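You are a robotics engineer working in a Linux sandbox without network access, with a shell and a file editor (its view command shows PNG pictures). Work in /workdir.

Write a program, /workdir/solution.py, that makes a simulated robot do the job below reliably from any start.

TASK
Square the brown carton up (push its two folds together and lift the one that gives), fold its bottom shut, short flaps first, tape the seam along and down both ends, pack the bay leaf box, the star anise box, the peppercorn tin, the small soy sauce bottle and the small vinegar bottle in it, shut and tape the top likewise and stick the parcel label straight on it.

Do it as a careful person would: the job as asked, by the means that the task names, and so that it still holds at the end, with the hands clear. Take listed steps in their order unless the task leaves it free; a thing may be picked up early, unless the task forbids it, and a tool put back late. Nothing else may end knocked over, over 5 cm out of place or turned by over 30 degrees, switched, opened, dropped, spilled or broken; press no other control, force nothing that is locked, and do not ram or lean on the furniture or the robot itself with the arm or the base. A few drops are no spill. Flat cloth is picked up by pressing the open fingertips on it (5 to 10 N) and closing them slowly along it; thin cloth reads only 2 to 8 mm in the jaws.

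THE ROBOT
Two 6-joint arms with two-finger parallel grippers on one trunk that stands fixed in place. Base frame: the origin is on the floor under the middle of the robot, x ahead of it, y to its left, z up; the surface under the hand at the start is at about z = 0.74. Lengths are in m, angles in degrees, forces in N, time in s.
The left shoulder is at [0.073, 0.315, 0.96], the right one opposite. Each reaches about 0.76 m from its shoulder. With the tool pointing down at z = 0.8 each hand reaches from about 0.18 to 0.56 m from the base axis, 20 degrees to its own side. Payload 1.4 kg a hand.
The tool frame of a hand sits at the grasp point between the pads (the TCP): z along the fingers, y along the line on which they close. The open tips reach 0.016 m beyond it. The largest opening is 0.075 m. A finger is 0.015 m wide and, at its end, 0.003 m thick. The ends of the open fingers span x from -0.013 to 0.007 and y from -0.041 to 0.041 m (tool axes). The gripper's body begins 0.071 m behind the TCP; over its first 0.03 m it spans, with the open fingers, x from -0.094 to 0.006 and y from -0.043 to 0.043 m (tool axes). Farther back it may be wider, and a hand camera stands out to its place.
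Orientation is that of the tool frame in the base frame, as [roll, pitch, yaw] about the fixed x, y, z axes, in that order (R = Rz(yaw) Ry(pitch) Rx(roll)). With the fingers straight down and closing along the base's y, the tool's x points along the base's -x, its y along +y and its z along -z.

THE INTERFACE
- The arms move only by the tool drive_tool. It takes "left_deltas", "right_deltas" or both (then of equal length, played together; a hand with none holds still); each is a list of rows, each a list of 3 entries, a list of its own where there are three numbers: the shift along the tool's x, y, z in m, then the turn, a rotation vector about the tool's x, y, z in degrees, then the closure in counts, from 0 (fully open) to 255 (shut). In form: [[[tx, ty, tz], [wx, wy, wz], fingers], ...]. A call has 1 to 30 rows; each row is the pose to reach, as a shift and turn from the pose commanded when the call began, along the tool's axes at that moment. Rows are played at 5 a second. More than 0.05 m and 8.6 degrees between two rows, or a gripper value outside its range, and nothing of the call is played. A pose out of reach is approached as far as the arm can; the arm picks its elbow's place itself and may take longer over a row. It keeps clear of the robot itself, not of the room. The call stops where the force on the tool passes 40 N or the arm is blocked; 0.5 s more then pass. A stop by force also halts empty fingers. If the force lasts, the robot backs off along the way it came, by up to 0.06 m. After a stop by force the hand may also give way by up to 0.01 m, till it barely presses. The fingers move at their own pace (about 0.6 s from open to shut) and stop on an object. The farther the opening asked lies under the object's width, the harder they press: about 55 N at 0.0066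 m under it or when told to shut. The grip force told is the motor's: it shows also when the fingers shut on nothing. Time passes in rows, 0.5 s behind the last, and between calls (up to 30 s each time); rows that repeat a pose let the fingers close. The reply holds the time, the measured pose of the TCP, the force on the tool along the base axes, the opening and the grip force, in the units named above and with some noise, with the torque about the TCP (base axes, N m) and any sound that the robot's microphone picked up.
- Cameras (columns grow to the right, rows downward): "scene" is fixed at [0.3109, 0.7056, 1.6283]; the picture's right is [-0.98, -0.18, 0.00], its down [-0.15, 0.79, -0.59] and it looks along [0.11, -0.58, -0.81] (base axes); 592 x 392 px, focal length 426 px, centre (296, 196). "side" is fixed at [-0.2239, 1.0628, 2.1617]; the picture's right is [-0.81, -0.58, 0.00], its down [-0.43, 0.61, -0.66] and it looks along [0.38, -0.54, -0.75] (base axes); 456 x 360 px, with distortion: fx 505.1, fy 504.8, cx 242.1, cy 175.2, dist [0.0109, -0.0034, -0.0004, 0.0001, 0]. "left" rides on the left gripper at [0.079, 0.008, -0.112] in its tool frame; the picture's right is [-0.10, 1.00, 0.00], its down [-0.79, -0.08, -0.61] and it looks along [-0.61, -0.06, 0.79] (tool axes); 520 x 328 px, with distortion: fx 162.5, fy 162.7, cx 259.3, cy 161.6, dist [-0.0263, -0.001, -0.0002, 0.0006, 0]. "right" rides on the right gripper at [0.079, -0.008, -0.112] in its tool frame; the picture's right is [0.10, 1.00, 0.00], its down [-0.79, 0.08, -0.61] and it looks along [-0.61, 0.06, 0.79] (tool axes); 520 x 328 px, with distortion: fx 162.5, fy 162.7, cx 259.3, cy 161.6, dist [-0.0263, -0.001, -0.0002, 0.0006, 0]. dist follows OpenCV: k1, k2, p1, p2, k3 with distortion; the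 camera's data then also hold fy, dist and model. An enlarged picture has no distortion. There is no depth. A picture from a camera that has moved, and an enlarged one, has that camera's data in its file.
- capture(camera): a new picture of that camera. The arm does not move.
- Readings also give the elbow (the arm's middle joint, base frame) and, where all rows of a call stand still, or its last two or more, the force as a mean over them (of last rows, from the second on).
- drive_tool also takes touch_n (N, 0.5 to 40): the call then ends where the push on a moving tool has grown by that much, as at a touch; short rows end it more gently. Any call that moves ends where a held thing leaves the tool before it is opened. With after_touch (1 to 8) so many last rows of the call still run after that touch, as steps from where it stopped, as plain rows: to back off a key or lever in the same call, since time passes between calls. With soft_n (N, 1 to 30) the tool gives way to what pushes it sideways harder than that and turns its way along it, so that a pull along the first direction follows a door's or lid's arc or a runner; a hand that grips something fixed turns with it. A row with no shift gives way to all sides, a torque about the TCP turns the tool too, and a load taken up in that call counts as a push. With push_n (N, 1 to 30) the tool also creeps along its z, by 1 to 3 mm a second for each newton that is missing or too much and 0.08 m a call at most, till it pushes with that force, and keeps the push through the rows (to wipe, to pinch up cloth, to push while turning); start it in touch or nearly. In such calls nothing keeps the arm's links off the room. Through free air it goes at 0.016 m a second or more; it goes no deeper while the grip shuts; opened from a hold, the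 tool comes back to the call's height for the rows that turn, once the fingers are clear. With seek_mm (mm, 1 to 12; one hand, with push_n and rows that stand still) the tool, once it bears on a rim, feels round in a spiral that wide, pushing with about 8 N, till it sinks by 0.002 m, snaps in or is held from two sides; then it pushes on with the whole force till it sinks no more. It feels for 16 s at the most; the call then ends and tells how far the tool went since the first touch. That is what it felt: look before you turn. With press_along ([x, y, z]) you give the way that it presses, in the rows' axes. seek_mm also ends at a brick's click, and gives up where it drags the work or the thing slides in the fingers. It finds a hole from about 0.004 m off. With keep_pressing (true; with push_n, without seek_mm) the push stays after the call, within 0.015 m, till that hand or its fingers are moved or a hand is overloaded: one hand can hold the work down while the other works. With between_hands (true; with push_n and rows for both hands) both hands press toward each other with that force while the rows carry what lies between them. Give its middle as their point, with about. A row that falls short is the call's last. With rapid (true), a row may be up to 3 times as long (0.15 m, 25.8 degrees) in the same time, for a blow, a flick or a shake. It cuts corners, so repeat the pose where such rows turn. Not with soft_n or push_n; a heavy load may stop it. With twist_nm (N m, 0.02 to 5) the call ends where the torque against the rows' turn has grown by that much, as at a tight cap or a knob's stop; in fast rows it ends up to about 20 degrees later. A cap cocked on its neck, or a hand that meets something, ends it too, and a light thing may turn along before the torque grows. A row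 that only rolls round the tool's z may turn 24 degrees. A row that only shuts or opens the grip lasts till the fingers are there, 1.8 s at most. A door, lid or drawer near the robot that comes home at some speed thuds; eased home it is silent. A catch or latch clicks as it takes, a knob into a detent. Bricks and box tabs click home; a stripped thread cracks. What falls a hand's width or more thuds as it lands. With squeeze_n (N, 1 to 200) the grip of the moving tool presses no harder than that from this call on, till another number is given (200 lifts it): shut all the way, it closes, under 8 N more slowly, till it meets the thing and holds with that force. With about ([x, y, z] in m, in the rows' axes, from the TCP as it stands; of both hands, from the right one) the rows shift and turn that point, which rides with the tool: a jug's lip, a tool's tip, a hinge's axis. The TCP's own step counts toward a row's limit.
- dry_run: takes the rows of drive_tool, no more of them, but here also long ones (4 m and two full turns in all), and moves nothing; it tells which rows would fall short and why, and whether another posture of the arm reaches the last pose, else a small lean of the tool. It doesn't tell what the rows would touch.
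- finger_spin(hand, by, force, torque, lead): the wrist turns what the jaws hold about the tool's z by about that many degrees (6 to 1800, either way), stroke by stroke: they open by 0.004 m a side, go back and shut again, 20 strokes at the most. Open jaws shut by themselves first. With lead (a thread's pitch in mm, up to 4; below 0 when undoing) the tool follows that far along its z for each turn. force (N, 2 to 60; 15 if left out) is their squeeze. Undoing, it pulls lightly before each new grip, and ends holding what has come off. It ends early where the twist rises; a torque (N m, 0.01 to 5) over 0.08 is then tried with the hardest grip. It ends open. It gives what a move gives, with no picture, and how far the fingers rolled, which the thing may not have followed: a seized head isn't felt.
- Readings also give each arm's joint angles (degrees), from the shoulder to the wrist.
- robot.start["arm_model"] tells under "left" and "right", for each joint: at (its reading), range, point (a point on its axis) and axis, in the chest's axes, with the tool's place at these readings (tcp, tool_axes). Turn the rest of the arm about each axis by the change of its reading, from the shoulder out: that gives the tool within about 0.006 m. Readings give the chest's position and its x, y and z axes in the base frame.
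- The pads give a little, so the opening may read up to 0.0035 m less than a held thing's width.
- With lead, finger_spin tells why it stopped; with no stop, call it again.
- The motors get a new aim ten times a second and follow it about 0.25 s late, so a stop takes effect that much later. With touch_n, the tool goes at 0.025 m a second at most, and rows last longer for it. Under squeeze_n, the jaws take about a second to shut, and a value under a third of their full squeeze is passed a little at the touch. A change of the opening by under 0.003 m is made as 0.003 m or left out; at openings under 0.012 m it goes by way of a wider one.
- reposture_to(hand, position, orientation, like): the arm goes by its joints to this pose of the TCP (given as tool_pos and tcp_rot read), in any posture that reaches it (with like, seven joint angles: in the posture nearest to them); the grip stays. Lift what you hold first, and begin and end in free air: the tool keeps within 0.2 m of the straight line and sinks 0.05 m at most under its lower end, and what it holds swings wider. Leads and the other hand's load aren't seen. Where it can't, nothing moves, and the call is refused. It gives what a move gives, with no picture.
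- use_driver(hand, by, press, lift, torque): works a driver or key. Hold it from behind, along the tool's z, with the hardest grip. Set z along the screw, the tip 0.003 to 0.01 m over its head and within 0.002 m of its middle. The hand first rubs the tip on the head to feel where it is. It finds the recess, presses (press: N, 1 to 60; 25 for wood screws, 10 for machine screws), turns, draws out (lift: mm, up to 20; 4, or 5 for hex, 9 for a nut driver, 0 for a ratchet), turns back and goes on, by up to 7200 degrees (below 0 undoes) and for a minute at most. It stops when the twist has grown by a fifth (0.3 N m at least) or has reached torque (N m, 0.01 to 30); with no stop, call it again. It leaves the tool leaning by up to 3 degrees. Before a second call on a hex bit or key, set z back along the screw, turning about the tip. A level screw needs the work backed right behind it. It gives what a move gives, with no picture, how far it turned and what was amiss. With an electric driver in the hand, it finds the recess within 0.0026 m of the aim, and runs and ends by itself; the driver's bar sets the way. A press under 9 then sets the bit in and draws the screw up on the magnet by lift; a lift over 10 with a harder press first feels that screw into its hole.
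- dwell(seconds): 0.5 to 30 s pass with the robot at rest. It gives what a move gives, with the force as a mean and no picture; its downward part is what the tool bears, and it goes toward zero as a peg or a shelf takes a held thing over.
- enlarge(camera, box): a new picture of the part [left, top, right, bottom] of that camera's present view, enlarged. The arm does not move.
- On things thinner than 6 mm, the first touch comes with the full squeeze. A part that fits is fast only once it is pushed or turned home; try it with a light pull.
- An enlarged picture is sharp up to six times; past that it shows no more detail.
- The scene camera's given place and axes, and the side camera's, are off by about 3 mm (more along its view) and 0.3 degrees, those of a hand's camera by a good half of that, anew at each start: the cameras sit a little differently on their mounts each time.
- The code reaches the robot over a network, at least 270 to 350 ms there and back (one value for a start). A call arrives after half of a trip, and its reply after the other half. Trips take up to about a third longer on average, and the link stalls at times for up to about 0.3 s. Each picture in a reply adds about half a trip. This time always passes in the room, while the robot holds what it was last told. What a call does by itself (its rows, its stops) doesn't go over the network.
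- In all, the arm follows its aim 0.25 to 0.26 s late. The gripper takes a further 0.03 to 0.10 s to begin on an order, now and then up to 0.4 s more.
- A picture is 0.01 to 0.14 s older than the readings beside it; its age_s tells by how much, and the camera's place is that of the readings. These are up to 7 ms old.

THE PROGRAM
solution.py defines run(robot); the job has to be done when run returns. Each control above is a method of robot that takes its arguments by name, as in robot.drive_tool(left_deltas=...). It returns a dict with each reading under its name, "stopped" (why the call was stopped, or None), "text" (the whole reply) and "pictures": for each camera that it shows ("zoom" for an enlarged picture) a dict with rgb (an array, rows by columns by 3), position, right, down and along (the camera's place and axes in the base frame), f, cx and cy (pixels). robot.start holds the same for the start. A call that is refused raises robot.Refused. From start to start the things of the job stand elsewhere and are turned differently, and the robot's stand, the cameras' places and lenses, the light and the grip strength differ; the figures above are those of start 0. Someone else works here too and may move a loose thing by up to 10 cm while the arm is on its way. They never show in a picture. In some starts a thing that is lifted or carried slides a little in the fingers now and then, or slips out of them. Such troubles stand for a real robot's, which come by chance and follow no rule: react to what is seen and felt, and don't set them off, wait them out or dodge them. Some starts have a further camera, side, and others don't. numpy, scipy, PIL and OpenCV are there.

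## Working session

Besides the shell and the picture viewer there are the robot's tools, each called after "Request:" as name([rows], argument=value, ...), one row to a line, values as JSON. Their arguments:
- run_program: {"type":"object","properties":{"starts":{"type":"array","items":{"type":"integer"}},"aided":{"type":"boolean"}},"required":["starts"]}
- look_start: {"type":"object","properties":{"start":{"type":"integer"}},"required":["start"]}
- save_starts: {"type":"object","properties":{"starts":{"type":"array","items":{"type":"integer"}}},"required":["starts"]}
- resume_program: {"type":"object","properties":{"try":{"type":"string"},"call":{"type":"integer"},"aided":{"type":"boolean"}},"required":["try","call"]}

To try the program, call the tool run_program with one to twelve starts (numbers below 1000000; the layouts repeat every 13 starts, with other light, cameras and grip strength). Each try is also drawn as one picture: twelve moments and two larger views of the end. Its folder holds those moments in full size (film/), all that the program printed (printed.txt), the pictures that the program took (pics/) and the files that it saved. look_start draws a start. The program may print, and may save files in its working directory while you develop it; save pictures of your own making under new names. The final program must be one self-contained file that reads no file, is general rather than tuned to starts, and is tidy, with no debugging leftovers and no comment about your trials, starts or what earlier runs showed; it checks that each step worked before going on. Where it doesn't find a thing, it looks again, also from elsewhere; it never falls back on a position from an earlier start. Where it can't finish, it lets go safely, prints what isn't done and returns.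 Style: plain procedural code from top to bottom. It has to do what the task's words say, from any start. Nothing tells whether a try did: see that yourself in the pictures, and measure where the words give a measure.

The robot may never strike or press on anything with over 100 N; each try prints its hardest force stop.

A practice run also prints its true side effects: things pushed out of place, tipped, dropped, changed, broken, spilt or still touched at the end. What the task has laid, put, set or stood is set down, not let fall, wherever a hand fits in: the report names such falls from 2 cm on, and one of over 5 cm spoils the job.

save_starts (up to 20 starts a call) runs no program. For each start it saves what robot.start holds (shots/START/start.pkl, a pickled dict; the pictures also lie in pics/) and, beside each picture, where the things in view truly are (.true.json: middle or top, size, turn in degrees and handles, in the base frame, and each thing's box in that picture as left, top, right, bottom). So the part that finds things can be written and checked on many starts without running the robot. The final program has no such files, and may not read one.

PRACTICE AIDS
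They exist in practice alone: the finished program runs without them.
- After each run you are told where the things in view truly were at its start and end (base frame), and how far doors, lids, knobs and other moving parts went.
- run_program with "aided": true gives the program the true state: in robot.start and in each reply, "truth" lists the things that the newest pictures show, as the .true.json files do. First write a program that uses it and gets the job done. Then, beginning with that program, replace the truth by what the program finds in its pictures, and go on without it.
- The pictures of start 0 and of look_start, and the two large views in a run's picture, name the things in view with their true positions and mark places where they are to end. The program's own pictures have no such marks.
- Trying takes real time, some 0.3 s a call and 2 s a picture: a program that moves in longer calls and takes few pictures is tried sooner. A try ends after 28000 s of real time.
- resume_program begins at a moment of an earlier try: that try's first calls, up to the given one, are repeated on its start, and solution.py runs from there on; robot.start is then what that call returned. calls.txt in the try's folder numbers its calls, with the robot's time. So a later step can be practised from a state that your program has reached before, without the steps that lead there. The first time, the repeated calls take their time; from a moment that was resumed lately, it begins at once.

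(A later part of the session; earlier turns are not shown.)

```bash
cd /workdir; cat new/e_things.py; cat tmp/nl.py tmp/tf.py; cat mk.sh last.sh
```

```text
# ---------------------------------------------------------------- finding the coloured things

def patch(colour, middle, u, v, step=0.005):
    """Probes (place, normal, area, colour) on a rectangle with half sides u and v; it faces along u x v."""
    a, b = (np.linspace(-1, 1, 2 * max(2, round(2 * np.linalg.norm(w) / step)) + 1)[1::2] for w in (u, v))
    places = (middle + a[:, None, None] * u + b[:, None] * v).reshape(-1, 3)
    normal = np.cross(u, v)
    return np.column_stack([places, np.tile([*unit(normal), 4 * np.linalg.norm(normal) / len(places), COLOURS.index(colour)], (len(places), 1))])


def brick(colour, low, high, faces="xXyYZ", step=0.005):
    middle, half = (np.array(high) + low) / 2, np.diag(np.subtract(high, low)) / 2
    parts = []
    for face in faces:
        k, sign = "xyz".index(face.lower()), 1 if face.isupper() else -1
        parts.append(patch(colour, middle + sign * half[k], sign * half[(k + 1) % 3], half[(k + 2) % 3], step))
    return np.vstack(parts)


def turned(profile, middle=NONE, step=0.004):
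    """Probes on a turned shape; its profile is a list of (colour, radius, height, next radius, next height), going up and in."""
    rows = []
    for colour, r0, z0, r1, z1 in profile:
        length = math.hypot(r1 - r0, z1 - z0)
        rings = max(1, round(length / step))
        for s in (np.arange(rings) + 0.5) / rings:
            r, z = r0 + s * (r1 - r0), z0 + s * (z1 - z0)
            n = max(5, round(2 * math.pi * r / step))
            for a in (np.arange(n) + s * rings) * 360 / n:
                out = np.array([cos(a), sin(a), 0])
                rows.append([*(middle + r * out + z * UP), *((out * (z1 - z0) + UP * (r0 - r1)) / length), 2 * math.pi * r / n * length / rings, COLOURS.index(colour)])
    return np.array(rows)


def spice_box(colour, size):
    x, y, z = np.array(size) / 2
    return np.vstack([brick(colour, [-x, -y, -z], [x, y, z], "xXyYz"), brick(colour, [-x, y / 2, 0], [x, y, z], "Z"), brick("bright", [-x, -y, 0], [x, y / 2, z], "Z")])


def bottle(cap, contents):
    return turned([("white", 0.022, 0.005, 0.022, 0.039), (cap, 0.022, 0.039, 0.022, 0.046), (contents, 0.022, 0.047, 0.02, 0.058), (contents, 0.02, 0.058, 0.0135, 0.066),
                   (cap, 0.0125, 0.067, 0.0125, 0.081), (cap, 0.0125, 0.081, 0, 0.081)], -0.0405 * UP)


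COLOURS = ["bright", "white", "green", "blue", "red", "orange", "roll", "purple", "dark", "wood", "other"]
GOODS = {
    "bay leaf box": dict(size=np.array([0.048, 0.085, 0.032]), round=False, probes=spice_box("green", [0.048, 0.085, 0.032])),
    "star anise box": dict(size=np.array([0.045, 0.065, 0.04]), round=False, probes=spice_box("orange", [0.045, 0.065, 0.04])),
    "peppercorn tin": dict(size=np.array([0.05, 0.05, 0.056]), round=True, probes=turned(
        [("white", 0.024, 0.004, 0.024, 0.036), ("dark", 0.024, 0.038, 0.024, 0.043), ("white", 0.025, 0.045, 0.025, 0.056), ("white", 0.025, 0.056, 0, 0.056)], -0.028 * UP)),
    "small soy sauce bottle": dict(size=np.array([0.044, 0.044, 0.081]), round=True, probes=bottle("green", "dark")),
    "small vinegar bottle": dict(size=np.array([0.044, 0.044, 0.081]), round=True, probes=bottle("blue", "wood"))}
HUB = np.array([0.039, 0.01, 0.0])
GUN_PROBES = np.vstack([brick("red", [-0.1535, -0.028, -0.018], [-0.03, -0.006, 0.018], "xyYZ", 0.006),
                        turned([("red", 0.037, 0.028, 0, 0.028), ("roll", 0.053, -0.022, 0.053, 0.025), ("roll", 0.053, 0.025, 0.04, 0.025)], HUB, 0.006)])
LABEL_PROBES = brick("bright", [-0.038, -0.057, -0.001], [0.038, 0.057, 0], "Z")
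FEEDER_PROBES = np.vstack([brick("dark", [-0.058, -0.026, -0.075], [0.058, 0.082, 0], "xXY", 0.012), brick("dark", [-0.058, 0.059, -0.01], [0.058, 0.082, 0], "Z"),
                           brick("dark", [-0.058, -0.026, -0.01], [-0.04, 0.059, 0], "Z"), brick("dark", [0.04, -0.026, -0.01], [0.058, 0.059, 0], "Z")])
TRAY_PROBES = brick("purple", [-0.095, -0.155, 0], [0.095, 0.155, 0.006], "Z", 0.012)


BOARD = pose(NONE, aim([-sin(50), 0, cos(50)], UP))
BOARD_PROBES = brick("white", [-0.21, -0.16, -0.001], [0.21, 0.16, 0], "Z", 0.02)
BOARD_PROBES[:, :6] = np.hstack([apply(BOARD, BOARD_PROBES[:, :3]), apply(BOARD, BOARD_PROBES[:, 3:6])])
TABLE_GRID = np.stack([*np.meshgrid(np.arange(0.3, 0.75, 0.01), np.arange(-0.6, 0.65, 0.01))], -1).reshape(-1, 2)


def ramp(value, none, full):
    return np.clip((value - none) / (full - none), 0, 1)


def colours(picture):
    """For each of the colours a map from -1 (not this colour) to 1; the table's wood is the standard for hue and brightness."""
    if "colours" not in picture:
        logs = np.log(cv2.GaussianBlur(picture["rgb"].astype(np.float32), (0, 0), 0.7) + 8)
        hues = np.dstack([logs[..., 0] - logs[..., 1], logs[..., 2] - logs[..., 1], logs.mean(2)])
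        spots = np.column_stack([TABLE_GRID, np.full(len(TABLE_GRID), TABLE)])
        wood = sample(hues, project(picture, spots[in_sight(picture, spots)])[0])
        wood = wood[(np.abs(wood[:, 0] - 0.28) < 0.17) & (np.abs(wood[:, 1] + 0.39) < 0.17)]
        known = S.setdefault("wood", {})
        if len(wood) > 150:
            known[picture["camera"]] = np.r_[np.median(wood[:, :2], 0), np.percentile(wood[:, 2], 60)]
        a, b, light = (hues - known.get(picture["camera"], [0.27, -0.39, 4.8])).astype(np.float32).transpose(2, 0, 1)
        grey = ramp(np.hypot(a + 0.18, b - 0.29), 0.25, 0.14)
        maps = dict(
            bright=ramp(light, -0.1, 0.2) * ramp(b - a, 0.12, 0.25), white=grey * ramp(light, -0.85, -0.5),
            green=ramp(a, -0.25, -0.38) * ramp(b + a, 0.05, -0.1), blue=ramp(b, 0.42, 0.55) * ramp(a, -0.15, -0.28),
            red=ramp(a, 0.15, 0.3) * ramp(a + b, 0.25, 0.45) * ramp(b - a, 0.15, 0), orange=ramp(a, 0.08, 0.2) * ramp(b, 0.25, 0.1),
            roll=ramp(a - b, 0.2, 0.45), purple=ramp(b, 0.38, 0.52) * ramp(a, -0.2, -0.08),
            dark=ramp(light, -0.1, -0.35) * ramp(b, 0, 0.12) * ramp(b, 0.58, 0.45), wood=ramp(np.hypot(a, b), 0.26, 0.14))
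        maps["other"] = 1 - maps["white"] * ramp(light, -0.3, 0)
        picture["colours"] = np.vstack([2 * maps[name] - 1 for name in COLOURS]).astype(np.float32)
    return picture["colours"]


def fineness(picture, place):
    """How much a picture counts for something at this place, by its pixels to the millimetre."""
    return min(picture["f"] / project(picture, place)[1] / 1000, 1.2) ** 2


def colour_match(picture, probes, T):
    """How well a picture agrees with a thing's probes at each of many poses, from -1 to 1; what is hidden counts as 0."""
    turn = T[:, :3, :3].transpose(0, 2, 1)
    places = T[:, None, :3, 3] + probes[:, :3] @ turn
    uv, distance = project(picture, places)
    facing = ((probes[:, 3:6] @ turn) * (picture["T"][:3, 3] - places)).sum(-1) / distance
    weight = probes[:, 6] * np.maximum(facing - 0.1, 0)
    seen = sample(picture["sight"], uv, cv2.INTER_NEAREST) > distance + 0.01
    uv[..., 1] += probes[:, 7] * len(picture["rgb"])
    return (weight * seen * sample(colours(picture), uv)).sum(1) / (weight.sum(1) + 1e-9)


def best_of(score, guess, spread, rounds=7, n=150):
    """Improves a guess of some numbers by trying many near it; returns them with their score."""
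    dice, guess, cover = np.random.default_rng(0), np.array(guess, float), np.diag(np.square(spread))
    for _ in range(rounds):
        tries = dice.multivariate_normal(guess, cover, n)
        tries[0] = guess
        good = tries[np.argsort(-score(tries))[:n // 8]]
        guess, cover = good.mean(0), 0.25 * cover + np.cov(good.T)
    return guess, score(guess[None])[0]


def flat_poses(numbers, z):
    return pose(np.column_stack([numbers[:, :2], np.full(len(numbers), z)]), rot(UP, numbers[:, 2]))


def lattice(low, high, step, yaws):
    return np.stack(np.meshgrid(np.arange(low[0], high[0], step), np.arange(low[1], high[1], step), yaws), -1).reshape(-1, 3)


def peaks(numbers, scores, count, gap):
    """The best few of many poses that are not beside one another."""
    picks, scores = [], scores.copy()
    for _ in range(count):
        picks.append(numbers[scores.argmax()])
        scores[np.linalg.norm((numbers - picks[-1])[:, :3] * [1, 1, 0.0008], axis=1) < gap] = -9
    return picks


def find(pictures, probes, z, low, high, yaws, step=0.012, rest=np.eye(4)):
    """The pose (x, y and yaw within bounds) at which a thing best fits the pictures, and how well it fits the best of them."""
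    few, numbers = probes[np.random.default_rng(0).permutation(len(probes))[:90]], lattice(low, high, step, yaws)
    rough = sum(np.concatenate([colour_match(picture, few, T @ rest) for T in np.array_split(flat_poses(numbers, z), 1 + len(numbers) // 4000)]) for picture in pictures)
    results = []
    for start in peaks(numbers, rough, 3, 2 * step):
        weights = np.array([fineness(picture, [*start[:2], z]) for picture in pictures])
        used = np.argsort(-weights * [max(colour_match(picture, probes, flat_poses(start[None], z) @ rest)[0] + 0.3, 0.01) for picture in pictures])[:4]

        def score(tries):
            return sum(weights[k] * colour_match(pictures[k], probes[::1 + len(probes) // 500], flat_poses(tries, z) @ rest) for k in used) / weights[used].sum()

        results.append(best_of(score, start, [0.6 * step, 0.6 * step, 8 if len(yaws) > 1 else 0.01]))
    numbers = max(results, key=lambda result: result[1])[0]
    T = flat_poses(numbers[None], z) @ rest
    return T[0], max(colour_match(picture, probes, T)[0] for picture in pictures)


import glob,pickle,json,sys,time,os
for f in sorted(glob.glob('/workdir/new/[a-y]_*.py')): exec(compile(open(f).read(),f,'exec'))
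np.set_printoptions(precision=3,suppress=True,linewidth=220)
log=print
st=pickle.load(open('/workdir/shots/0/start.pkl','rb')); load_arms(st)
def layout(n):
    D={}
    for f in glob.glob(f'/workdir/shots/{n}/pics/*.true.json'):
        for t in json.load(open(f))['things']: D[t['name']]=t
    if 'brown carton' not in D:
        t=D['brown carton inside']; D['brown carton']=dict(centre=list(np.round(np.array(t['top'])+rot(UP,t['yaw']+90)@[0.044,0,-0.076],3)),yaw=t['yaw'])
    return D
def rawpic(path):
    c=json.load(open(path.replace('.png','.json'))); c={k:(np.array(v) if isinstance(v,list) else v) for k,v in c.items()}
    c['rgb']=cv2.imread(path)[...,::-1].copy(); return c
exec(open('/workdir/tmp/nl.py').read())
L=pickle.load(open('tmp/L.pkl','rb'))
def calpics(run,sub):
    data,am,tr_=pickle.load(open(f'runs/{run}/cal.pkl','rb')); fs=sorted(glob.glob(f'runs/{run}/pics/*.png')); hands=[f for f in fs if 'left' in f or 'right' in f][-44:]; fixed=[f for f in fs if 'scene' in f]
    load_arms(st); S['whole']={}; S['stands']={'scene':pose()}; S['whole']['scene']=develop('scene',rawpic(fixed[0]),None,[]); P=list(S['whole'].values())
    for i in sub:
        for k in (2*i,2*i+1): d=data[k]; P.append(develop(d['hand'],rawpic(hands[k]),d['T'],carried(d['T'],hand_balls(0.075))))
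    solve_flaws(P); return P
def test(P,D):
    s=''
    for k,pr,z,lo,hi,yaws in [(k,g['probes'],0.744+g['size'][2]/2,(0.25,0.1),(0.75,0.7),[0] if g['round'] else np.arange(0,360,30)) for k,g in GOODS.items()]+[('red tape gun',GUN_PROBES,0.769,(0.3,-0.5),(0.6,0),np.arange(-24,25,8)),('parcel label',np.vstack([LABEL_PROBES,FEEDER_PROBES]),0.815,(0.3,-0.65),(0.65,-0.15),np.arange(-120,-59,15))]:
        if k not in D: continue
        T,sc=find(P,pr,z,lo,hi,yaws); e=(T[:2,3]-D[k]['centre'][:2])*1000
        s+=f" | {k.split()[-2][:4]} {e[0]:.0f},{e[1]:.0f}"+(f",{wrap(yaw_of(T)-D[k]['yaw']):.0f}" if len(yaws)>1 else '')+f" {sc:.2f}"
    return s
if __name__=='__main__':
  for run,n in (('064_start13',0),('064_start3',3),('064_start16',3)):
    for sub in (range(0,22,3),range(1,22,3)):
        P=calpics(run,sub); t0=time.time(); print(run,test(P[1:],L[n]),f'{time.time()-t0:.0f}s'); print('   scene   ',test(P[:1],L[n]))
#!/bin/bash
cd /workdir; cat src/base.py src/kin.py src/move.py src/dbg.py src/body.py src/box.py src/gun0.py exp/common.py "$@" > solution.py; python3 -m py_compile solution.py
#!/bin/bash
d=$(ls -d /workdir/runs/* | sort -V | tail -1); echo $d; cat $d/log.txt; rm -f /workdir/tmp/m?.jpg; cp $d/m*.jpg /workdir/tmp/ 2>/dev/null; tail -n 5 $d/printed.txt | cut -c1-300; date +%T
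```

```bash
cd /workdir; cat exp/common.py
```

```text
TABLE=0.74
def tool(z, xdir):
    z=unit(z); x=unit(np.asarray(xdir,float)-z*np.dot(xdir,z))
    return np.column_stack([x,np.cross(z,x),z])
def tip(p,R,off=(-0.003,0,0.016)):
    return pose(np.asarray(p,float)-R@np.array(off),R)
def pushc(hand,T,f=(0,0,0)):
    return loaded(hand,T,[(T[:3,3],-np.asarray(f,float))])
def tips(tag,*hands):
    r=S['reply']
    log(f"[{tag}] t={r['time_s']}", *[f"{h} tip={apply(here(h),[-0.003,0,0.016])} lag={np.round((here(h)[:3,3]-S['cmd'][h][:3,3])*1000)} F={r[h+'_contact_force']} w={r[h+'_grip_width']}" for h in hands], [l for l in r['text'].split('\n') if not l.startswith(('left','right','chest','time'))] or '')
def ctr():
    out=[]
    for n,t in S['fresh'].items():
        if n=='brown carton': out.insert(0,f"c={t['centre']} yaw={t['yaw']} tilt={t['tilt']} z={t['foot_top_z']}")
        elif 'now' in t: out.append(''.join(w[0] for w in n.split()[2:]).replace('f','F',1 if 'front' in n else 0)+f"={t['now']:.0f}")
        elif 'carton' in n and 'inside' not in n: out.append(str(t))
    log('   truth', ' '.join(out))
def flat_frame():
    t=S['truth']['brown carton']
    return pose([t['centre'][0],t['centre'][1],TABLE],rot(UP,t['yaw']+90))
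def true_blocks():
    out=[block(np.eye(4),[0.22,-1,0.6],[1.2,1,TABLE])]
    for k,t in S['truth'].items():
        if 'size' in t and 'centre' in t and 'carton' not in k:
            h=np.array(t['size'])/2; out.append(block(pose(t['centre'],rot(UP,t['yaw'])),-h,h))
    out.append(block(pose([0.64,0.03,TABLE],rot([0,1,0],25)),[0,-0.2,0],[0.02,0.2,0.28]))
    return out
def pinchR(s,psi,eps,roll=0,Rc=np.eye(3)):
    e=np.array([math.cos(math.radians(eps)),0,-math.sin(math.radians(eps))])
    z=math.cos(math.radians(psi))*np.array([0,-s,0])+math.sin(math.radians(psi))*e
    return Rc@tool(z,e)@rot(UP,roll)
SIDES=(('left',1),('right',-1))
def both(goals,step=0.025,turn=7,**o):
    rs={h:route(h,g,step,turn) for h,g in goals.items()}
    return play(rs,**o)
def two(tag,p,r=0.22):
    shot(tag,'scene',p,r); a=dict(S['fresh']); shot(tag,'side',p,r*1.1); S['fresh']={**a,**S['fresh']}; log(tag); ctr()
def one(tag,cam,p,r=0.22):
    shot(tag,cam,p,r); log(tag); ctr()
def tipz(h): return apply(here(h),[-0.003,0,0.016])[2]-TABLE
def peek(cam='scene'):
    note_truth(S['robot'].capture(camera=cam))
def shear():
    f=S['fresh']
    for n in ('left','right'):
        if f'brown carton {n} wall' in f: return f[f'brown carton {n} wall']['now']
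    return 180-f['brown carton back wall']['now']
def square_up(hold=120,goal=0.45):
    robot=S['robot']; U=-0.02
    C=flat_frame(); Rc=C[:3,:3]; S['C']=C
    RL=Rc@tool([0.3,-0.9,-1],[-1,0,0]); RR=Rc@tool([0.3,0.65,-1],[-1,0,0])
    def L(v,w): return tip(apply(C,[U,v,w]),RL)
    def R(v,w): return tip(apply(C,[U,v,w]),RR)
    play({'left':route('left',[L(0.13,0.15),L(0.13,0.03)],0.025),'right':route('right',[R(-0.25,0.15),R(-0.27,0.03)],0.025)},{'left':SHUT,'right':SHUT})
    play({'left':route('left',[L(0.13,-0.006)],0.008),'right':route('right',[R(-0.275,-0.006)],0.008)}); tips('down','left','right')
    zl,zr=tipz('left'),tipz('right'); d=C[:3,1]; h=0.008
    play({'left':route('left',[L(0.125,zl+0.002),L(0.104,zl)],0.005),'right':route('right',[R(-0.275,zr+h+0.003),R(-0.266,zr+h+0.003)],0.005)})
    for k in range(3):
        go('right',moved(S['cmd']['right'],0.006*d+UP*(zr+h-tipz('right'))))
    log('h',tipz('right')-zr); tips('touch','left','right')
    sh=np.array([max(0,goal-C[0,3]),0,0])
    if sh[0]>0.005:
        play({h:route(h,[moved(S['cmd'][h],sh)],0.005) for h in HANDS})
        go('right',moved(S['cmd']['right'],UP*(zr+h-tipz('right')))); log('h',tipz('right')-zr)
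    TL,TR=here('left'),here('right')
    play({'left':route('left',[pushc('left',TL,-6*d-2*UP)],0.005),'right':route('right',[pushc('right',TR,7*d)],0.005)})
    for f in (13,18,24):
        play({'right':route('right',[pushc('right',moved(TR,0.035*UP+0.002*d),f*d-0.05*f*UP)],0.008),'left':route('left',[pushc('left',TL,-0.85*f*d-2*UP)],0.008)})
        peek(); th=shear(); log('f',f,th)
        if th>5: break
    def arc(a): return pose(TR[:3,3]+0.15*(1-math.cos(math.radians(a)))*d+(0.15*math.sin(math.radians(a))-0.005-0.012*min(a,90)/90)*UP,rot(Rc[:,0],min(a,70)*0.3)@TR[:3,:3])
    A=np.arange(17.5,124,2.5)
    path=[pushc('right',arc(a),max(3,8-a*0.05)*(d*math.cos(math.radians(min(a,40)*0.6))-UP*math.sin(math.radians(min(a,40)*0.6)))) for a in A]
    lpath=[pushc('left',tip(apply(TL,[-0.003,0,0.016]),rot(Rc[:,0],-np.clip(a-60,0,12))@TL[:3,:3]),-4*d-3*UP) for a in A]
    play({'right':path,'left':lpath}); tips('over','left','right'); peek(); ctr()
    for k in range(0,hold,30): robot.dwell(seconds=30)
    play({'right':[arc(a) for a in np.arange(115,35,-5)]}); peek(); ctr()
def other(h): return 'left' if h=='right' else 'right'
def opening(h): return 0.075*(1-S['grip'][h]/255)
def travel(hand,T,blocks,grip=None,load=None,**o):
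    w=max(opening(hand),0.075*(1-grip/255) if grip is not None else 0)
    path,room=passage(hand,S['cmd'][hand],T,blocks,outline(other(hand),S['cmd'][other(hand)]),w,load)
    if room<0.2: log('travel',hand,'room',round(room,2))
    return play({hand:path},None if grip is None else {hand:grip},**o)
def standing(xy,yaw,h=0.1265): return pose([xy[0],xy[1],TABLE+h],rot(UP,yaw))
def tipnow(h): return apply(here(h),TIP)
def along_plan(A,poses,a):
    k=int(np.clip(np.searchsorted(A,a)-1,0,len(A)-2))
    return blend(poses[k],poses[k+1],(a-A[k])/(A[k+1]-A[k]))
LIFT={'left':0.009,'right':0.002}
def press(B,jobs,off,Rs,look=True):
    """jobs: hand -> (flap, angle, along, radius, force in flap frame, hold); off: hand -> extra shift in the flap frame"""
    goals={}; want={}
    for h,(name,a,al,rad,f,hold) in jobs.items():
        Fr=flap_frame(B,name,a)[:3,:3]
        want[h]=on_flap(B,name,a,al,rad)+LIFT[h]*UP
        goals[h]=[moved(pushc(h,tip(want[h],Rs[h]),Fr@np.array(f,float)),Fr@off[h])]
    both(goals,step=0.008)
    s=''
    for h,(name,a,al,rad,f,hold) in jobs.items():
        e=flap_frame(B,name,a)[:3,:3].T@(tipnow(h)-want[h])
        s+=f" {h[0]}{a} o={np.round(off[h]*1000)} e={np.round(e*1000)}"
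        off[h]=np.clip(off[h]-e*([0.4,0,0.7] if hold else [0.4,0.8,0.5]),[-0.01,-0.035,-0.02],[0.01,0.02,0.02])
    if look: peek(); s+=' '+brief()
    log(s.replace('.','').replace('  ',' ') if 0 else ' '.join(s.replace('. ',' ').replace('.]',']').split()))
def lying(C): return C@pose([0,0,0.0785],rot([0,1,0],-90))
def flap_grip(name,along,beta,eps,flip,deep=0.012,a=0):
    R=rot([1,0,0],-eps)@aim([-math.sin(math.radians(beta)),0,-math.cos(math.radians(beta))],[0,flip,0])
    return flap_frame(np.eye(4),name,a)@pose([along,CARD/2,FLAP-deep],R)
def stand_path(c0,yaw0,c1,yaw1,n=30,lift=0.012,h0=0.0785,h1=0.1265):
    out=[]
    for i in range(n+1):
        s=i/n; a=90*s; sy=s*s*(3-2*s)
        h=h1*math.sin(math.radians(a))+h0*math.cos(math.radians(a))+lift*min(1,4*s)
        xy=np.array(c0[:2])+(np.array(c1[:2])-c0[:2])*s
        out.append(pose([*xy,TABLE+h],rot(UP,yaw0+(yaw1-yaw0)*sy)@rot([0,1,0],a-90)))
    return out
def true_standing(h=0.1265):
    peek(); t=S['truth']['brown carton inside']; return standing(t['top'],(t['yaw']+90+60)%180-60,h)
def fold_plan(B,lower,names,A,extra=(),rad=0.058):
    room=true_blocks(); paths={}
    for h,s in SIDES:
        name=names[h]; short=name in HANDS; o=other(h); out=flap_frame(B,name,0)[:3,1]
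        wall=block(standing(B[:2,3],0,B[2,3]-TABLE),[-0.3,-s*0.1,0.2],[0.3,s*0.0,0.5])
        stops=[(on_flap(B,name,max(a,0),0,rad,0.003+(0.035 if a<0 else 0))+LIFT[h]*UP,room+carton_blocks(B,(max(a,0),0) if short else (90,max(a,0)),lower)+[wall],outline(o,paths[o][i]) if o in paths else None) for i,a in enumerate(A)]
        paths[h],sc=plan(h,stops,lambda i,R:3*np.maximum(R[:,:,2]@out+0.35,0)**2,2.0); log(h,name,'score',round(sc,2),inverse(h,paths[h][0])[0].round(),inverse(h,paths[h][-1])[0].round(),paths[h][0][:3,2].round(2),paths[h][-1][:3,2].round(2))
    return paths
def fold_short(B,lower,look=True):
    A=[-12,0,20,45,70,90,110,125,140]; names={h:h for h in HANDS}
    P=fold_plan(B,lower,names,A); bl=true_blocks()+carton_blocks(B,(0,0),lower)
    for h in ('right','left'): travel(h,P[h][0],bl,grip=SHUT)
    o={h:np.zeros(3) for h in HANDS}
    for a in (0,10,20,30,42,54,66,78,92,106,120,134,138):
        f=np.interp(a,[0,10,40,75,100,140],[0,4.5,5.5,5.5,4.5,3.5])
        press(B,{h:(h,a,0,0.058,(0,-f,0),0) for h in HANDS},o,{h:along_plan(A,P[h],a)[:3,:3] for h in HANDS},look)
    robot=S['robot']; robot.dwell(seconds=5)
    both({h:P[h][:2:-1]+[moved(P[h][3],[0,0,0.04])] for h in HANDS},step=0.015)
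def fold_long(B,lower,look=True):
    A=[-12,0,20,45,70,90]; names=dict(left='far',right='near')
    P=fold_plan(B,lower,names,A); bl=true_blocks()+carton_blocks(B,(88,0),lower)
    R=lambda h,a: along_plan(A,P[h],a)[:3,:3]
    Rs=lambda l,r: dict(left=R('left',l),right=R('right',r))
    travel('right',tip(on_flap(B,'near',0,0,0.03,0.04),R('right',0)),bl); travel('left',P['left'][0],bl)
    o={h:np.zeros(3) for h in HANDS}; Z=(0,0,0); cs=lambda a: math.cos(math.radians(a))
    press(B,dict(left=('far',0,0,0.058,Z,0),right=('near',0,0,0.025,Z,0)),o,Rs(0,0),look)
    for a in (10,20,30,42,54,66,78,90): press(B,dict(left=('far',a,0,0.058,(0,-6,0),0),right=('near',0,0,0.025,(0,-5*cs(a),0),1)),o,Rs(a,0),look)
    o={h:np.zeros(3) for h in HANDS}
    go('right',tip(on_flap(B,'near',0,0,0.03,0.02),R('right',0)),tip(on_flap(B,'near',0,0,0.06,0.02),R('right',0)),step=0.015)
    press(B,dict(left=('far',90,0,0.058,(0,-11,0),1),right=('near',0,0,0.058,Z,0)),o,Rs(90,0),look)
    for a in (10,20,30,42,54,66,78,90,92): press(B,dict(left=('far',90,0,0.058,(0,-11,4*cs(a)),1),right=('near',a,0,0.058,(0,-6,0),0)),o,Rs(90,a),look)
    S['robot'].dwell(seconds=5)
    play({h:[tip(on_flap(B,n,a,0,0.06,0.01)+LIFT[h]*UP,R(h,90)) for a in range(88,20,-6)] for h,n in names.items()})
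def brief(end=None):
    f=S['fresh']; t=f.get('brown carton inside'); end=end or S.get('end','bottom')
    s=f"c={t['top'][:2]} y={t['yaw']+90:.0f} " if t else ''
    try: s+=f"sh={shear():.0f} "
    except Exception: pass
    return s+' '.join(f"{n[0]}={f[k]['now']:.0f}" for n in ('left','right','front','back') for k in [f'brown carton {n} {end} flap'] if k in f)
def heading2(B): return math.degrees(math.atan2(B[1,0],B[0,0]))
def wrench(hand,T,f=(0,0,0),m=(0,0,0)):
    q=inverse(hand,T)[0]; F,p,a=forward(hand,q)
    tau=np.cross(a,T[:3,3]-p)@np.asarray(f,float)+a@np.asarray(m,float)
    return forward(hand,q+np.degrees(tau/STIFF))[0]

def servo(goals,off,look=True,gain=0.7,tag=''):
    """goals: hand -> (T, force, moment, free direction or None)"""
    both({h:[moved(wrench(h,T,f,m),off[h])] for h,(T,f,m,free) in goals.items()},step=0.008)
    s=tag
    for h,(T,f,m,free) in goals.items():
        e=tipnow(h)-apply(T,TIP); s+=f" {h[0]} o={np.round(off[h]*1000)} e={np.round(e*1000)}"
        if free is not None: e=e-free*(e@free)
        off[h]=np.clip(off[h]-gain*e,-0.03,0.03)
    if look: peek(); s+=' '+brief()
    log(' '.join(s.replace('. ',' ').replace('.]',']').split()))
def tip_plan(h,B,name,A,upper,lower,balls,rad=0.058,along=0,opening=0.0):
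    room=true_blocks(); out=flap_frame(B,name,0)[:3,1]
    stops=[(on_flap(B,name,max(a,0),along,rad,0.003+(0.035 if a<0 else 0))+LIFT[h]*UP,room+carton_blocks(B,{**upper,name:max(a,0)},lower),balls) for a in A]
    P,sc=plan(h,stops,lambda i,R:3*np.maximum(R[:,:,2]@out+0.35,0)**2,2.0,opening)
    log(h,name,'score',round(sc,2),inverse(h,P[0])[0].round(),inverse(h,P[-1])[0].round())
    return P
def brace_plan(h,B,name,upper,lower,balls,rad=-0.012):
    room=true_blocks()+carton_blocks(B,upper,lower); F=flap_frame(B,name,0); out=F[:3,1]
    stops=[(on_flap(B,name,0,0,rad,o)+LIFT[h]*UP,room,balls) for o in (0.04,0.003)]
    P,sc=plan(h,stops,lambda i,R:3*np.maximum(R[:,:,2]@out+0.5,0)**2,3.0)
    log(h,'brace',name,'score',round(sc,2),inverse(h,P[1])[0].round(),P[1][:3,2].round(2))
    return P
def push_at(h,B,name,a,R,f,rad=0.058,along=0):
    return tip(on_flap(B,name,a,along,rad)+LIFT[h]*UP,R),-f*flap_frame(B,name,a)[:3,1],(0,0,0),None
def pad_plan(h,B,name,A,upper,lower,balls,rad=0.058,along=0,w=0.04,room=None):
    room=true_blocks() if room is None else room; out=flap_frame(B,name,0)[:3,1]
    k=3*list(FLAPS).index(name)
    def around(a):
        bl=carton_blocks(B,upper,lower); F=flap_frame(B,name,max(a,0))
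        return room+bl[:k]+bl[k+2:]+[block(F,[-0.1,-0.02,0.004],[0.1,-0.01,0.07])]
    stops=[(on_flap(B,name,max(a,0),along,rad,0.001+(0.018 if a<0 else 0))+LIFT[h]*UP,around(a),balls) for a in A]
    point=lambda R: TIP+np.outer(np.sign(R[:,:,1]@out),[0,w/2,0])
    def wish(i,R):
        square=1-np.abs(R[:,:,1]@out)
        return (6 if A[i]<50 else 1.5)*square**2+3*np.maximum(R[:,:,2]@out+0.1,0)
    P,sc=plan(h,stops,wish,2.0,w,point,lambda R: np.abs(R[:,:,1]@out)>0.55)
    return P,sc
def pinch_score(h,B,name,along,beta,flip,a,upper,lower,balls=None,room=(),w=0.004):
    T=B@flap_grip(name,along,beta,0,flip,0.015,a)
    bl=carton_blocks(B,{**upper,name:a},lower); del bl[3*list(FLAPS).index(name)+1]
    return T,ease(h,T[None,:3,3],T[None,:3,:3],bl+list(room),balls,w)[0]

Z3=(0,0,0)
def pad_fold(h,B,name,up,lower,held,Theld,steps,force,A,c,w=0.04,along=0.0):
    """h pushes a flap with a pad while the other hand holds the far flap at Theld"""
    P,sc=pad_plan(h,B,name,A,up,lower,outline(held,Theld),w=w,along=along); log(h,name,'score',round(sc,2),P[1][:3,2].round(2),P[1][:3,1].round(2))
    out=flap_frame(B,name,0)[:3,1]; sgn=np.sign(P[1][:3,1]@out)
    travel(h,moved(P[0],0.04*UP),true_blocks()+carton_blocks(B,up,lower),grip=counts(w)); go(h,P[0],step=0.012)
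    off={h:np.zeros(3),held:S['cmd'][held][:3,3]-Theld[:3,3]}
    for a in steps:
        R=along_plan(A,P,a)[:3,:3]; T=moved(tip(on_flap(B,name,a,along,0.058,0.001)+LIFT[h]*UP,R),-sgn*R[:,1]*w/2)
        f=-np.interp(a,*force)*flap_frame(B,name,a)[:3,1]; flat=f*[1,1,0]
        servo({h:(T,f,Z3,None),held:(Theld,-2*UP-flat,Z3,UP)},off,tag=f'{name[0]}{a}')
        if a in (45,steps[-1]): shot(f'{name}{a}','scene',c,0.22)
    S['robot'].dwell(seconds=2)
    back=[T for T,a in zip(P,A) if 20<a<steps[-1]][::-1]
    both({h:back[:2 if steps[-1]>100 else 9]+[moved(back[1],0.06*UP)],held:[Theld]},step=0.015); peek(); log(brief())
SHORT=((0,12,24,36,48,62,76,90,105,120,134,146,150),([0,12,40,75,100,140],[0,1.5,6.5,6.5,5,5.5]),[-12,0,25,55,75,95,120,145])
LEVEL=((0,12,24,36,48,62,76,90,98),([0,12,40,75,100,140],[0,1.5,6.5,6.5,5,5.5]),[-12,0,25,55,75,98])
LONG=((0,12,24,36,48,62,76,90,96),([0,12,24,40,75,100],[0.5,3.5,6,7.5,7.5,7.5]),[-12,0,25,55,75,92])
def robot_wait(t): S['reply']=S['robot'].dwell(seconds=t)
def lifted(h,T): return moved(T,LIFT[h]*UP)
def pad_plan(h,B,name,A,upper,lower,balls,rad,along=0,w=0.04,room=None):
    room=true_blocks() if room is None else room; out=flap_frame(B,name,0)[:3,1]; k=3*list(FLAPS).index(name); bl=carton_blocks(B,upper,lower)
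    around=lambda a: room+bl[:k]+bl[k+2:]+[block(flap_frame(B,name,max(a,0)),[-0.1,-0.02,0.004],[0.1,-0.012,0.07])]
    stops=[(on_flap(B,name,max(a,0),along,rad(a),0.001+(0.018 if a<0 else 0))+LIFT[h]*UP,around(a),balls) for a in A]
    point=lambda R: TIP+np.outer(np.sign(R[:,:,1]@out),[0,w/2,0])
    def wish(i,R):
        square=1-np.abs(R[:,:,1]@out); lean=-R[:,:,2]@out
        return (6 if A[i]<50 else 0)*square**2+3*np.maximum(0.1-lean,0)+(6*np.maximum(lean-0.3,0) if A[i]>110 else 0)
    return plan(h,stops,wish,1.0,w,point,lambda R: R[:,:,1]@out*np.sign(rot(UP,heading(h,B[:3,3]))[:,1]@out)>-0.05 if name in HANDS else np.abs(R[:,:,1]@out)>0.55,0.035)
def pad_fold(h,B,name,up,lower,held,Theld,steps,force,A,c,w=0.04,along=0.0,pinched=False,leave=True,wait=2):
    """h pushes a flap with a pad while the other hand holds at Theld"""
    rad=lambda a: np.interp(a,[90,140],[0.053,0.043])
    P,sc=pad_plan(h,B,name,A,up,lower,outline(held,Theld),rad,w=w,along=along); log(h,name,'score',round(sc,2),P[1][:3,2].round(2),P[1][:3,1].round(2),P[-1][:3,2].round(2),P[-1][:3,1].round(2))
    out=flap_frame(B,name,0)[:3,1]; sgn=np.sign(P[1][:3,1]@out)
    if pinched: fingers(h,counts(w)); go(h,P[0],step=0.012)
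    else: travel(h,moved(P[0],0.045*UP),true_blocks()+carton_blocks(B,up,lower),grip=counts(w)); go(h,P[0],step=0.012)
    off={h:np.zeros(3),held:S['cmd'][held][:3,3]-Theld[:3,3]}
    for a in steps:
        R=along_plan(A,P,min(a,A[-1]))[:3,:3]; T=moved(tip(on_flap(B,name,a,along,rad(a),0.001)+LIFT[h]*UP,R),-sgn*R[:,1]*w/2)
        f=-np.interp(a,*force)*flap_frame(B,name,a)[:3,1]; flat=f*[1,1,0]
        servo({h:(T,f,Z3,None),held:(Theld,-2*UP-flat,Z3,UP)},off,tag=f'{name[0]}{a}')
        if a==76 and max(t['now'] for n,t in S['fresh'].items() if 'flap' in n and {'near':'front','far':'back'}.get(name,name) in n or 'now' in t and 0) <25: raise SystemExit
    shot(f'{name}{a}','side' if 'side' in S['fixed'] else 'scene',c,0.22)
    if leave:
        S['robot'].dwell(seconds=wait)
        back=[T for T,a in zip(P,A) if 50<a<steps[-1]][::-1]
        both({h:back+[moved(back[-1],0.07*UP)],held:[Theld]},step=0.015); peek(); log(brief())
def pinch(h,B,G,bl,squeeze=30):
    T=lifted(h,B@G); travel(h,T@pose([0,0,-0.055]),bl,grip=counts(0.045)); go(h,T,step=0.012); settle(h,T); fingers(h,SHUT,squeeze_n=squeeze); log(h,'pinch',width(h)); return T
def holdR(B,t=38): return B[:3,:3]@aim([0,-math.sin(math.radians(t)),-math.cos(math.radians(t))],[1,0,0])
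def roof(B,al=0.04,t=38,up=None,lower=(0,0),force=18,look=True):
    R=holdR(B,t); at=lambda z: lifted('left',tip(apply(B,[0,al,0.054+z]),R))
    travel('left',at(0.095),true_blocks()+carton_blocks(B,up,lower),grip=OPEN); go('left',at(0.06),step=0.015); settle('left',at(0.06))
    off={'left':np.zeros(3)}
    for z,f in ((0.04,2),(0.03,7),(0.02,11),(0.01,14),(0.0,force),(0.0,force)):
        servo({'left':(at(z),-f*UP,Z3,UP if z==0 else None)},off,look,tag=f'roof{z}')
def tip_fold(h,B,name,up,lower,held,Theld,steps,force,A,c,along=0.0,leave=True,wait=2,rad=0.058):
    P=tip_plan(h,B,name,A,up,lower,outline(held,Theld),rad,along)
    travel(h,P[0],true_blocks()+carton_blocks(B,up,lower),grip=SHUT)
    off={h:np.zeros(3),held:S['cmd'][held][:3,3]-Theld[:3,3]}
    for a in steps:
        job=push_at(h,B,name,a,along_plan(A,P,min(a,A[-1]))[:3,:3],np.interp(a,*force),rad,along)
        servo({h:job,held:(Theld,-2*UP-job[1]*[1,1,0],Z3,UP)},off,tag=f'{name[0]}{a}')
        if a==76 and max(t['now'] for n,t in S['fresh'].items() if 'flap' in n and {'near':'front','far':'back'}.get(name,name) in n or 'now' in t and 0) <25: raise SystemExit
    shot(f'{name}{a}','scene',c,0.22)
    if leave:
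        S['robot'].dwell(seconds=wait)
        back=[T for T,a in zip(P,A) if 20<a<steps[-1]][::-1]
        both({h:back+[moved(back[-1],0.03*UP)],held:[Theld]},step=0.015); peek(); log(brief())
def tip_plan(h,B,name,A,upper,lower,balls,rad=0.058,along=0,opening=0.0,room=None):
    room=true_blocks() if room is None else room
    stops=[(on_flap(B,name,max(a,0),along,rad,0.003+(0.035 if a<0 else 0))+LIFT[h]*UP,room+carton_blocks(B,{**upper,name:max(a,0)},lower),balls) for a in A]
    def wish(i,R):
        F=flap_frame(B,name,max(A[i],0)); t=R[:,:,2]@F[:3,:3]
        return 20*np.maximum(-t[:,2],0)**2+1.0*t[:,0]**2+3*np.maximum(t[:,1]+0.35,0)**2
    P,sc=plan(h,stops,wish,2.0,opening)
    log(h,name,'score',round(sc,2),inverse(h,P[0])[0].round(),inverse(h,P[-1])[0].round(),P[0][:3,2].round(2),P[-1][:3,2].round(2))
    return P
def corner_grip(name,beta,flip,a,side=1,al=0.092,rad=0.056):
    s=side*(1 if name=='near' else -1)
    return flap_grip(name,s*al,s*beta,0,flip,FLAP-rad,a)
def roll_flap(B,name,F,angles,off,B1=None,down=3.0):
    for i,a in enumerate(angles):
        Bs=B if B1 is None else blend(B,B1,(i+1)/len(angles))
        tau=min(0.4,0.015*a) if a>=S.get('maxa',0) else max(0,0.4-0.0125*(S['maxa']-a)); S['maxa']=max(a,S.get('maxa',0))
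        f=down*tau/0.4
        servo({'left':(lifted('left',Bs@F(a)),-f*UP,flap_frame(Bs,name,a)[:3,0]*(tau-f*0.056*math.sin(math.radians(a))),UP)},off,tag=f'{name}{a}')

def gun_grip(flip,pitch,x=-0.066): return pose([x,-0.017,-0.003],leaning(0,pitch,180 if flip else 0))
GUN_BALLS=np.vstack([beads([-0.14,-0.017,0],[-0.04,-0.017,0],0.017),[[0.039+0.027*math.cos(a),0.01+0.027*math.sin(a),0,0.029] for a in np.arange(6)*math.pi/3],[[0.1415,-0.0505,z,0.012] for z in (-0.017,0,0.017)],[[0.105,-0.025,z,0.018] for z in (-0.011,0.011)]])
def gun_load(grip,slack=0.0):
    return np.column_stack([apply(inv(grip),GUN_BALLS[:,:3]),GUN_BALLS[:,3],np.full(len(GUN_BALLS),slack)])
def taping(B,y,z,alpha,x=0.0):
    return B@gun_at([x,y,z],-90,alpha)
def gun_wrench(G,grip,push=(0,0,0)):
    T=G@grip; W=np.array([0,0,4.0]); f=W+push
    return wrench('right',T,f,np.cross(apply(G,[0.02,0,-0.003])-T[:3,3],W)+np.cross(apply(G,ROLLER)-T[:3,3],push))
def gun_blocks(G): return [block(G,[-0.1535,-0.028,-0.018],[-0.026,-0.006,0.018]),block(G,[-0.03,-0.045,-0.029],[0.092,0.063,0.029]),block(G,[0.09,-0.063,-0.029],[0.154,-0.01,0.029])]
def gun_truth():
    peek(); t=S['truth']['red tape gun']; return pose([*t['centre'][:2],0.769],rot(UP,t['yaw']))
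def room_no_gun():
    keep=S['truth'].pop('red tape gun'); bl=true_blocks(); S['truth']['red tape gun']=keep; return bl
def take_gun(G,grip,bl):
    T=lifted('right',G@grip); travel('right',T@pose([0,0,-0.07]),bl+gun_blocks(G),grip=counts(0.06)); go('right',T,step=0.015); settle('right',T); fingers('right',SHUT,squeeze_n=200); log('gun',width('right'))
def carry_gun(G,grip,push=(0,0,0),step=0.02): go('right',*[lifted('right',gun_wrench(g,grip,np.array(push,float))) for g in G],step=step,turn=6)
def gun_err(grip):
    G=moved(here('right'),-LIFT['right']*UP)@inv(grip); t=S['fresh'].get('red tape gun')
    log('  gun read',G[:3,3].round(3),'nose',G[:3,0].round(2),'n',G[:3,2].round(2),'true',t and (t['centre'],t['yaw'],t['tilt']),'w',width('right'))
def said(): return ' '.join(l for l in S['reply']['text'].split('\n') if not l.startswith(('left','right','chest','time')))
def true_roller(B,g):
    t=S['fresh'].get('red tape gun')
    if not t: return None
    G=here('right')@inv(g); c=np.array(t['centre']); d=np.array(t['handles'][0])-c
    R=Rot.align_vectors([unit(d),G[:3,2]],[unit([-0.094,-0.017,0]),[0,0,1]],[100,1])[0].as_matrix()
    return apply(inv(B),c+R@ROLLER)
def roll_to(B,g,y,z,alpha,push,off,free=None,x=0.0,step=0.008,look=True):
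    G=taping(B,y,z,alpha,x); R=B[:3,:3]
    go('right',moved(lifted('right',gun_wrench(G,g,R@np.array(push,float))),R@off),step=step,turn=4)
    now=apply(inv(B)@moved(here('right'),-LIFT['right']*UP)@inv(g),ROLLER); e=now-[x,y,z]
    q=inverse('right',S['cmd']['right'])[0]; qm=inverse('right',here('right'))[0]; F,p,a=forward('right',qm); Gm=F@inv(g)
    tau=STIFF*np.radians(q-qm)-np.cross(a,apply(Gm,[0.02,0,-0.003])-p)@[0,0,4.0]; J=np.cross(a,apply(Gm,ROLLER)-p); w=1/np.array([0.7,0.7,0.7,0.1,0.1,0.1])
    f=R.T@np.linalg.lstsq(J*w[:,None],tau*w,rcond=None)[0]
    s=f"y={y:.3f} z={z:.3f} a={alpha} o={np.round(off*1000)} e={np.round(e*1000)} f={f.round(1)} {said()}"
    if free is not None: e=e-unit(free)*(e@unit(free))
    off[:]=np.clip(off-0.7*e,-0.04,0.04)
    if look:
        peek('side'); s+=' '+brief().split(' sh')[0]; p=true_roller(B,g)
        if p is not None: s+=f" true={np.round(1000*p)}"
    log(' '.join(s.replace('. ',' ').replace('.]',']').split()))
```

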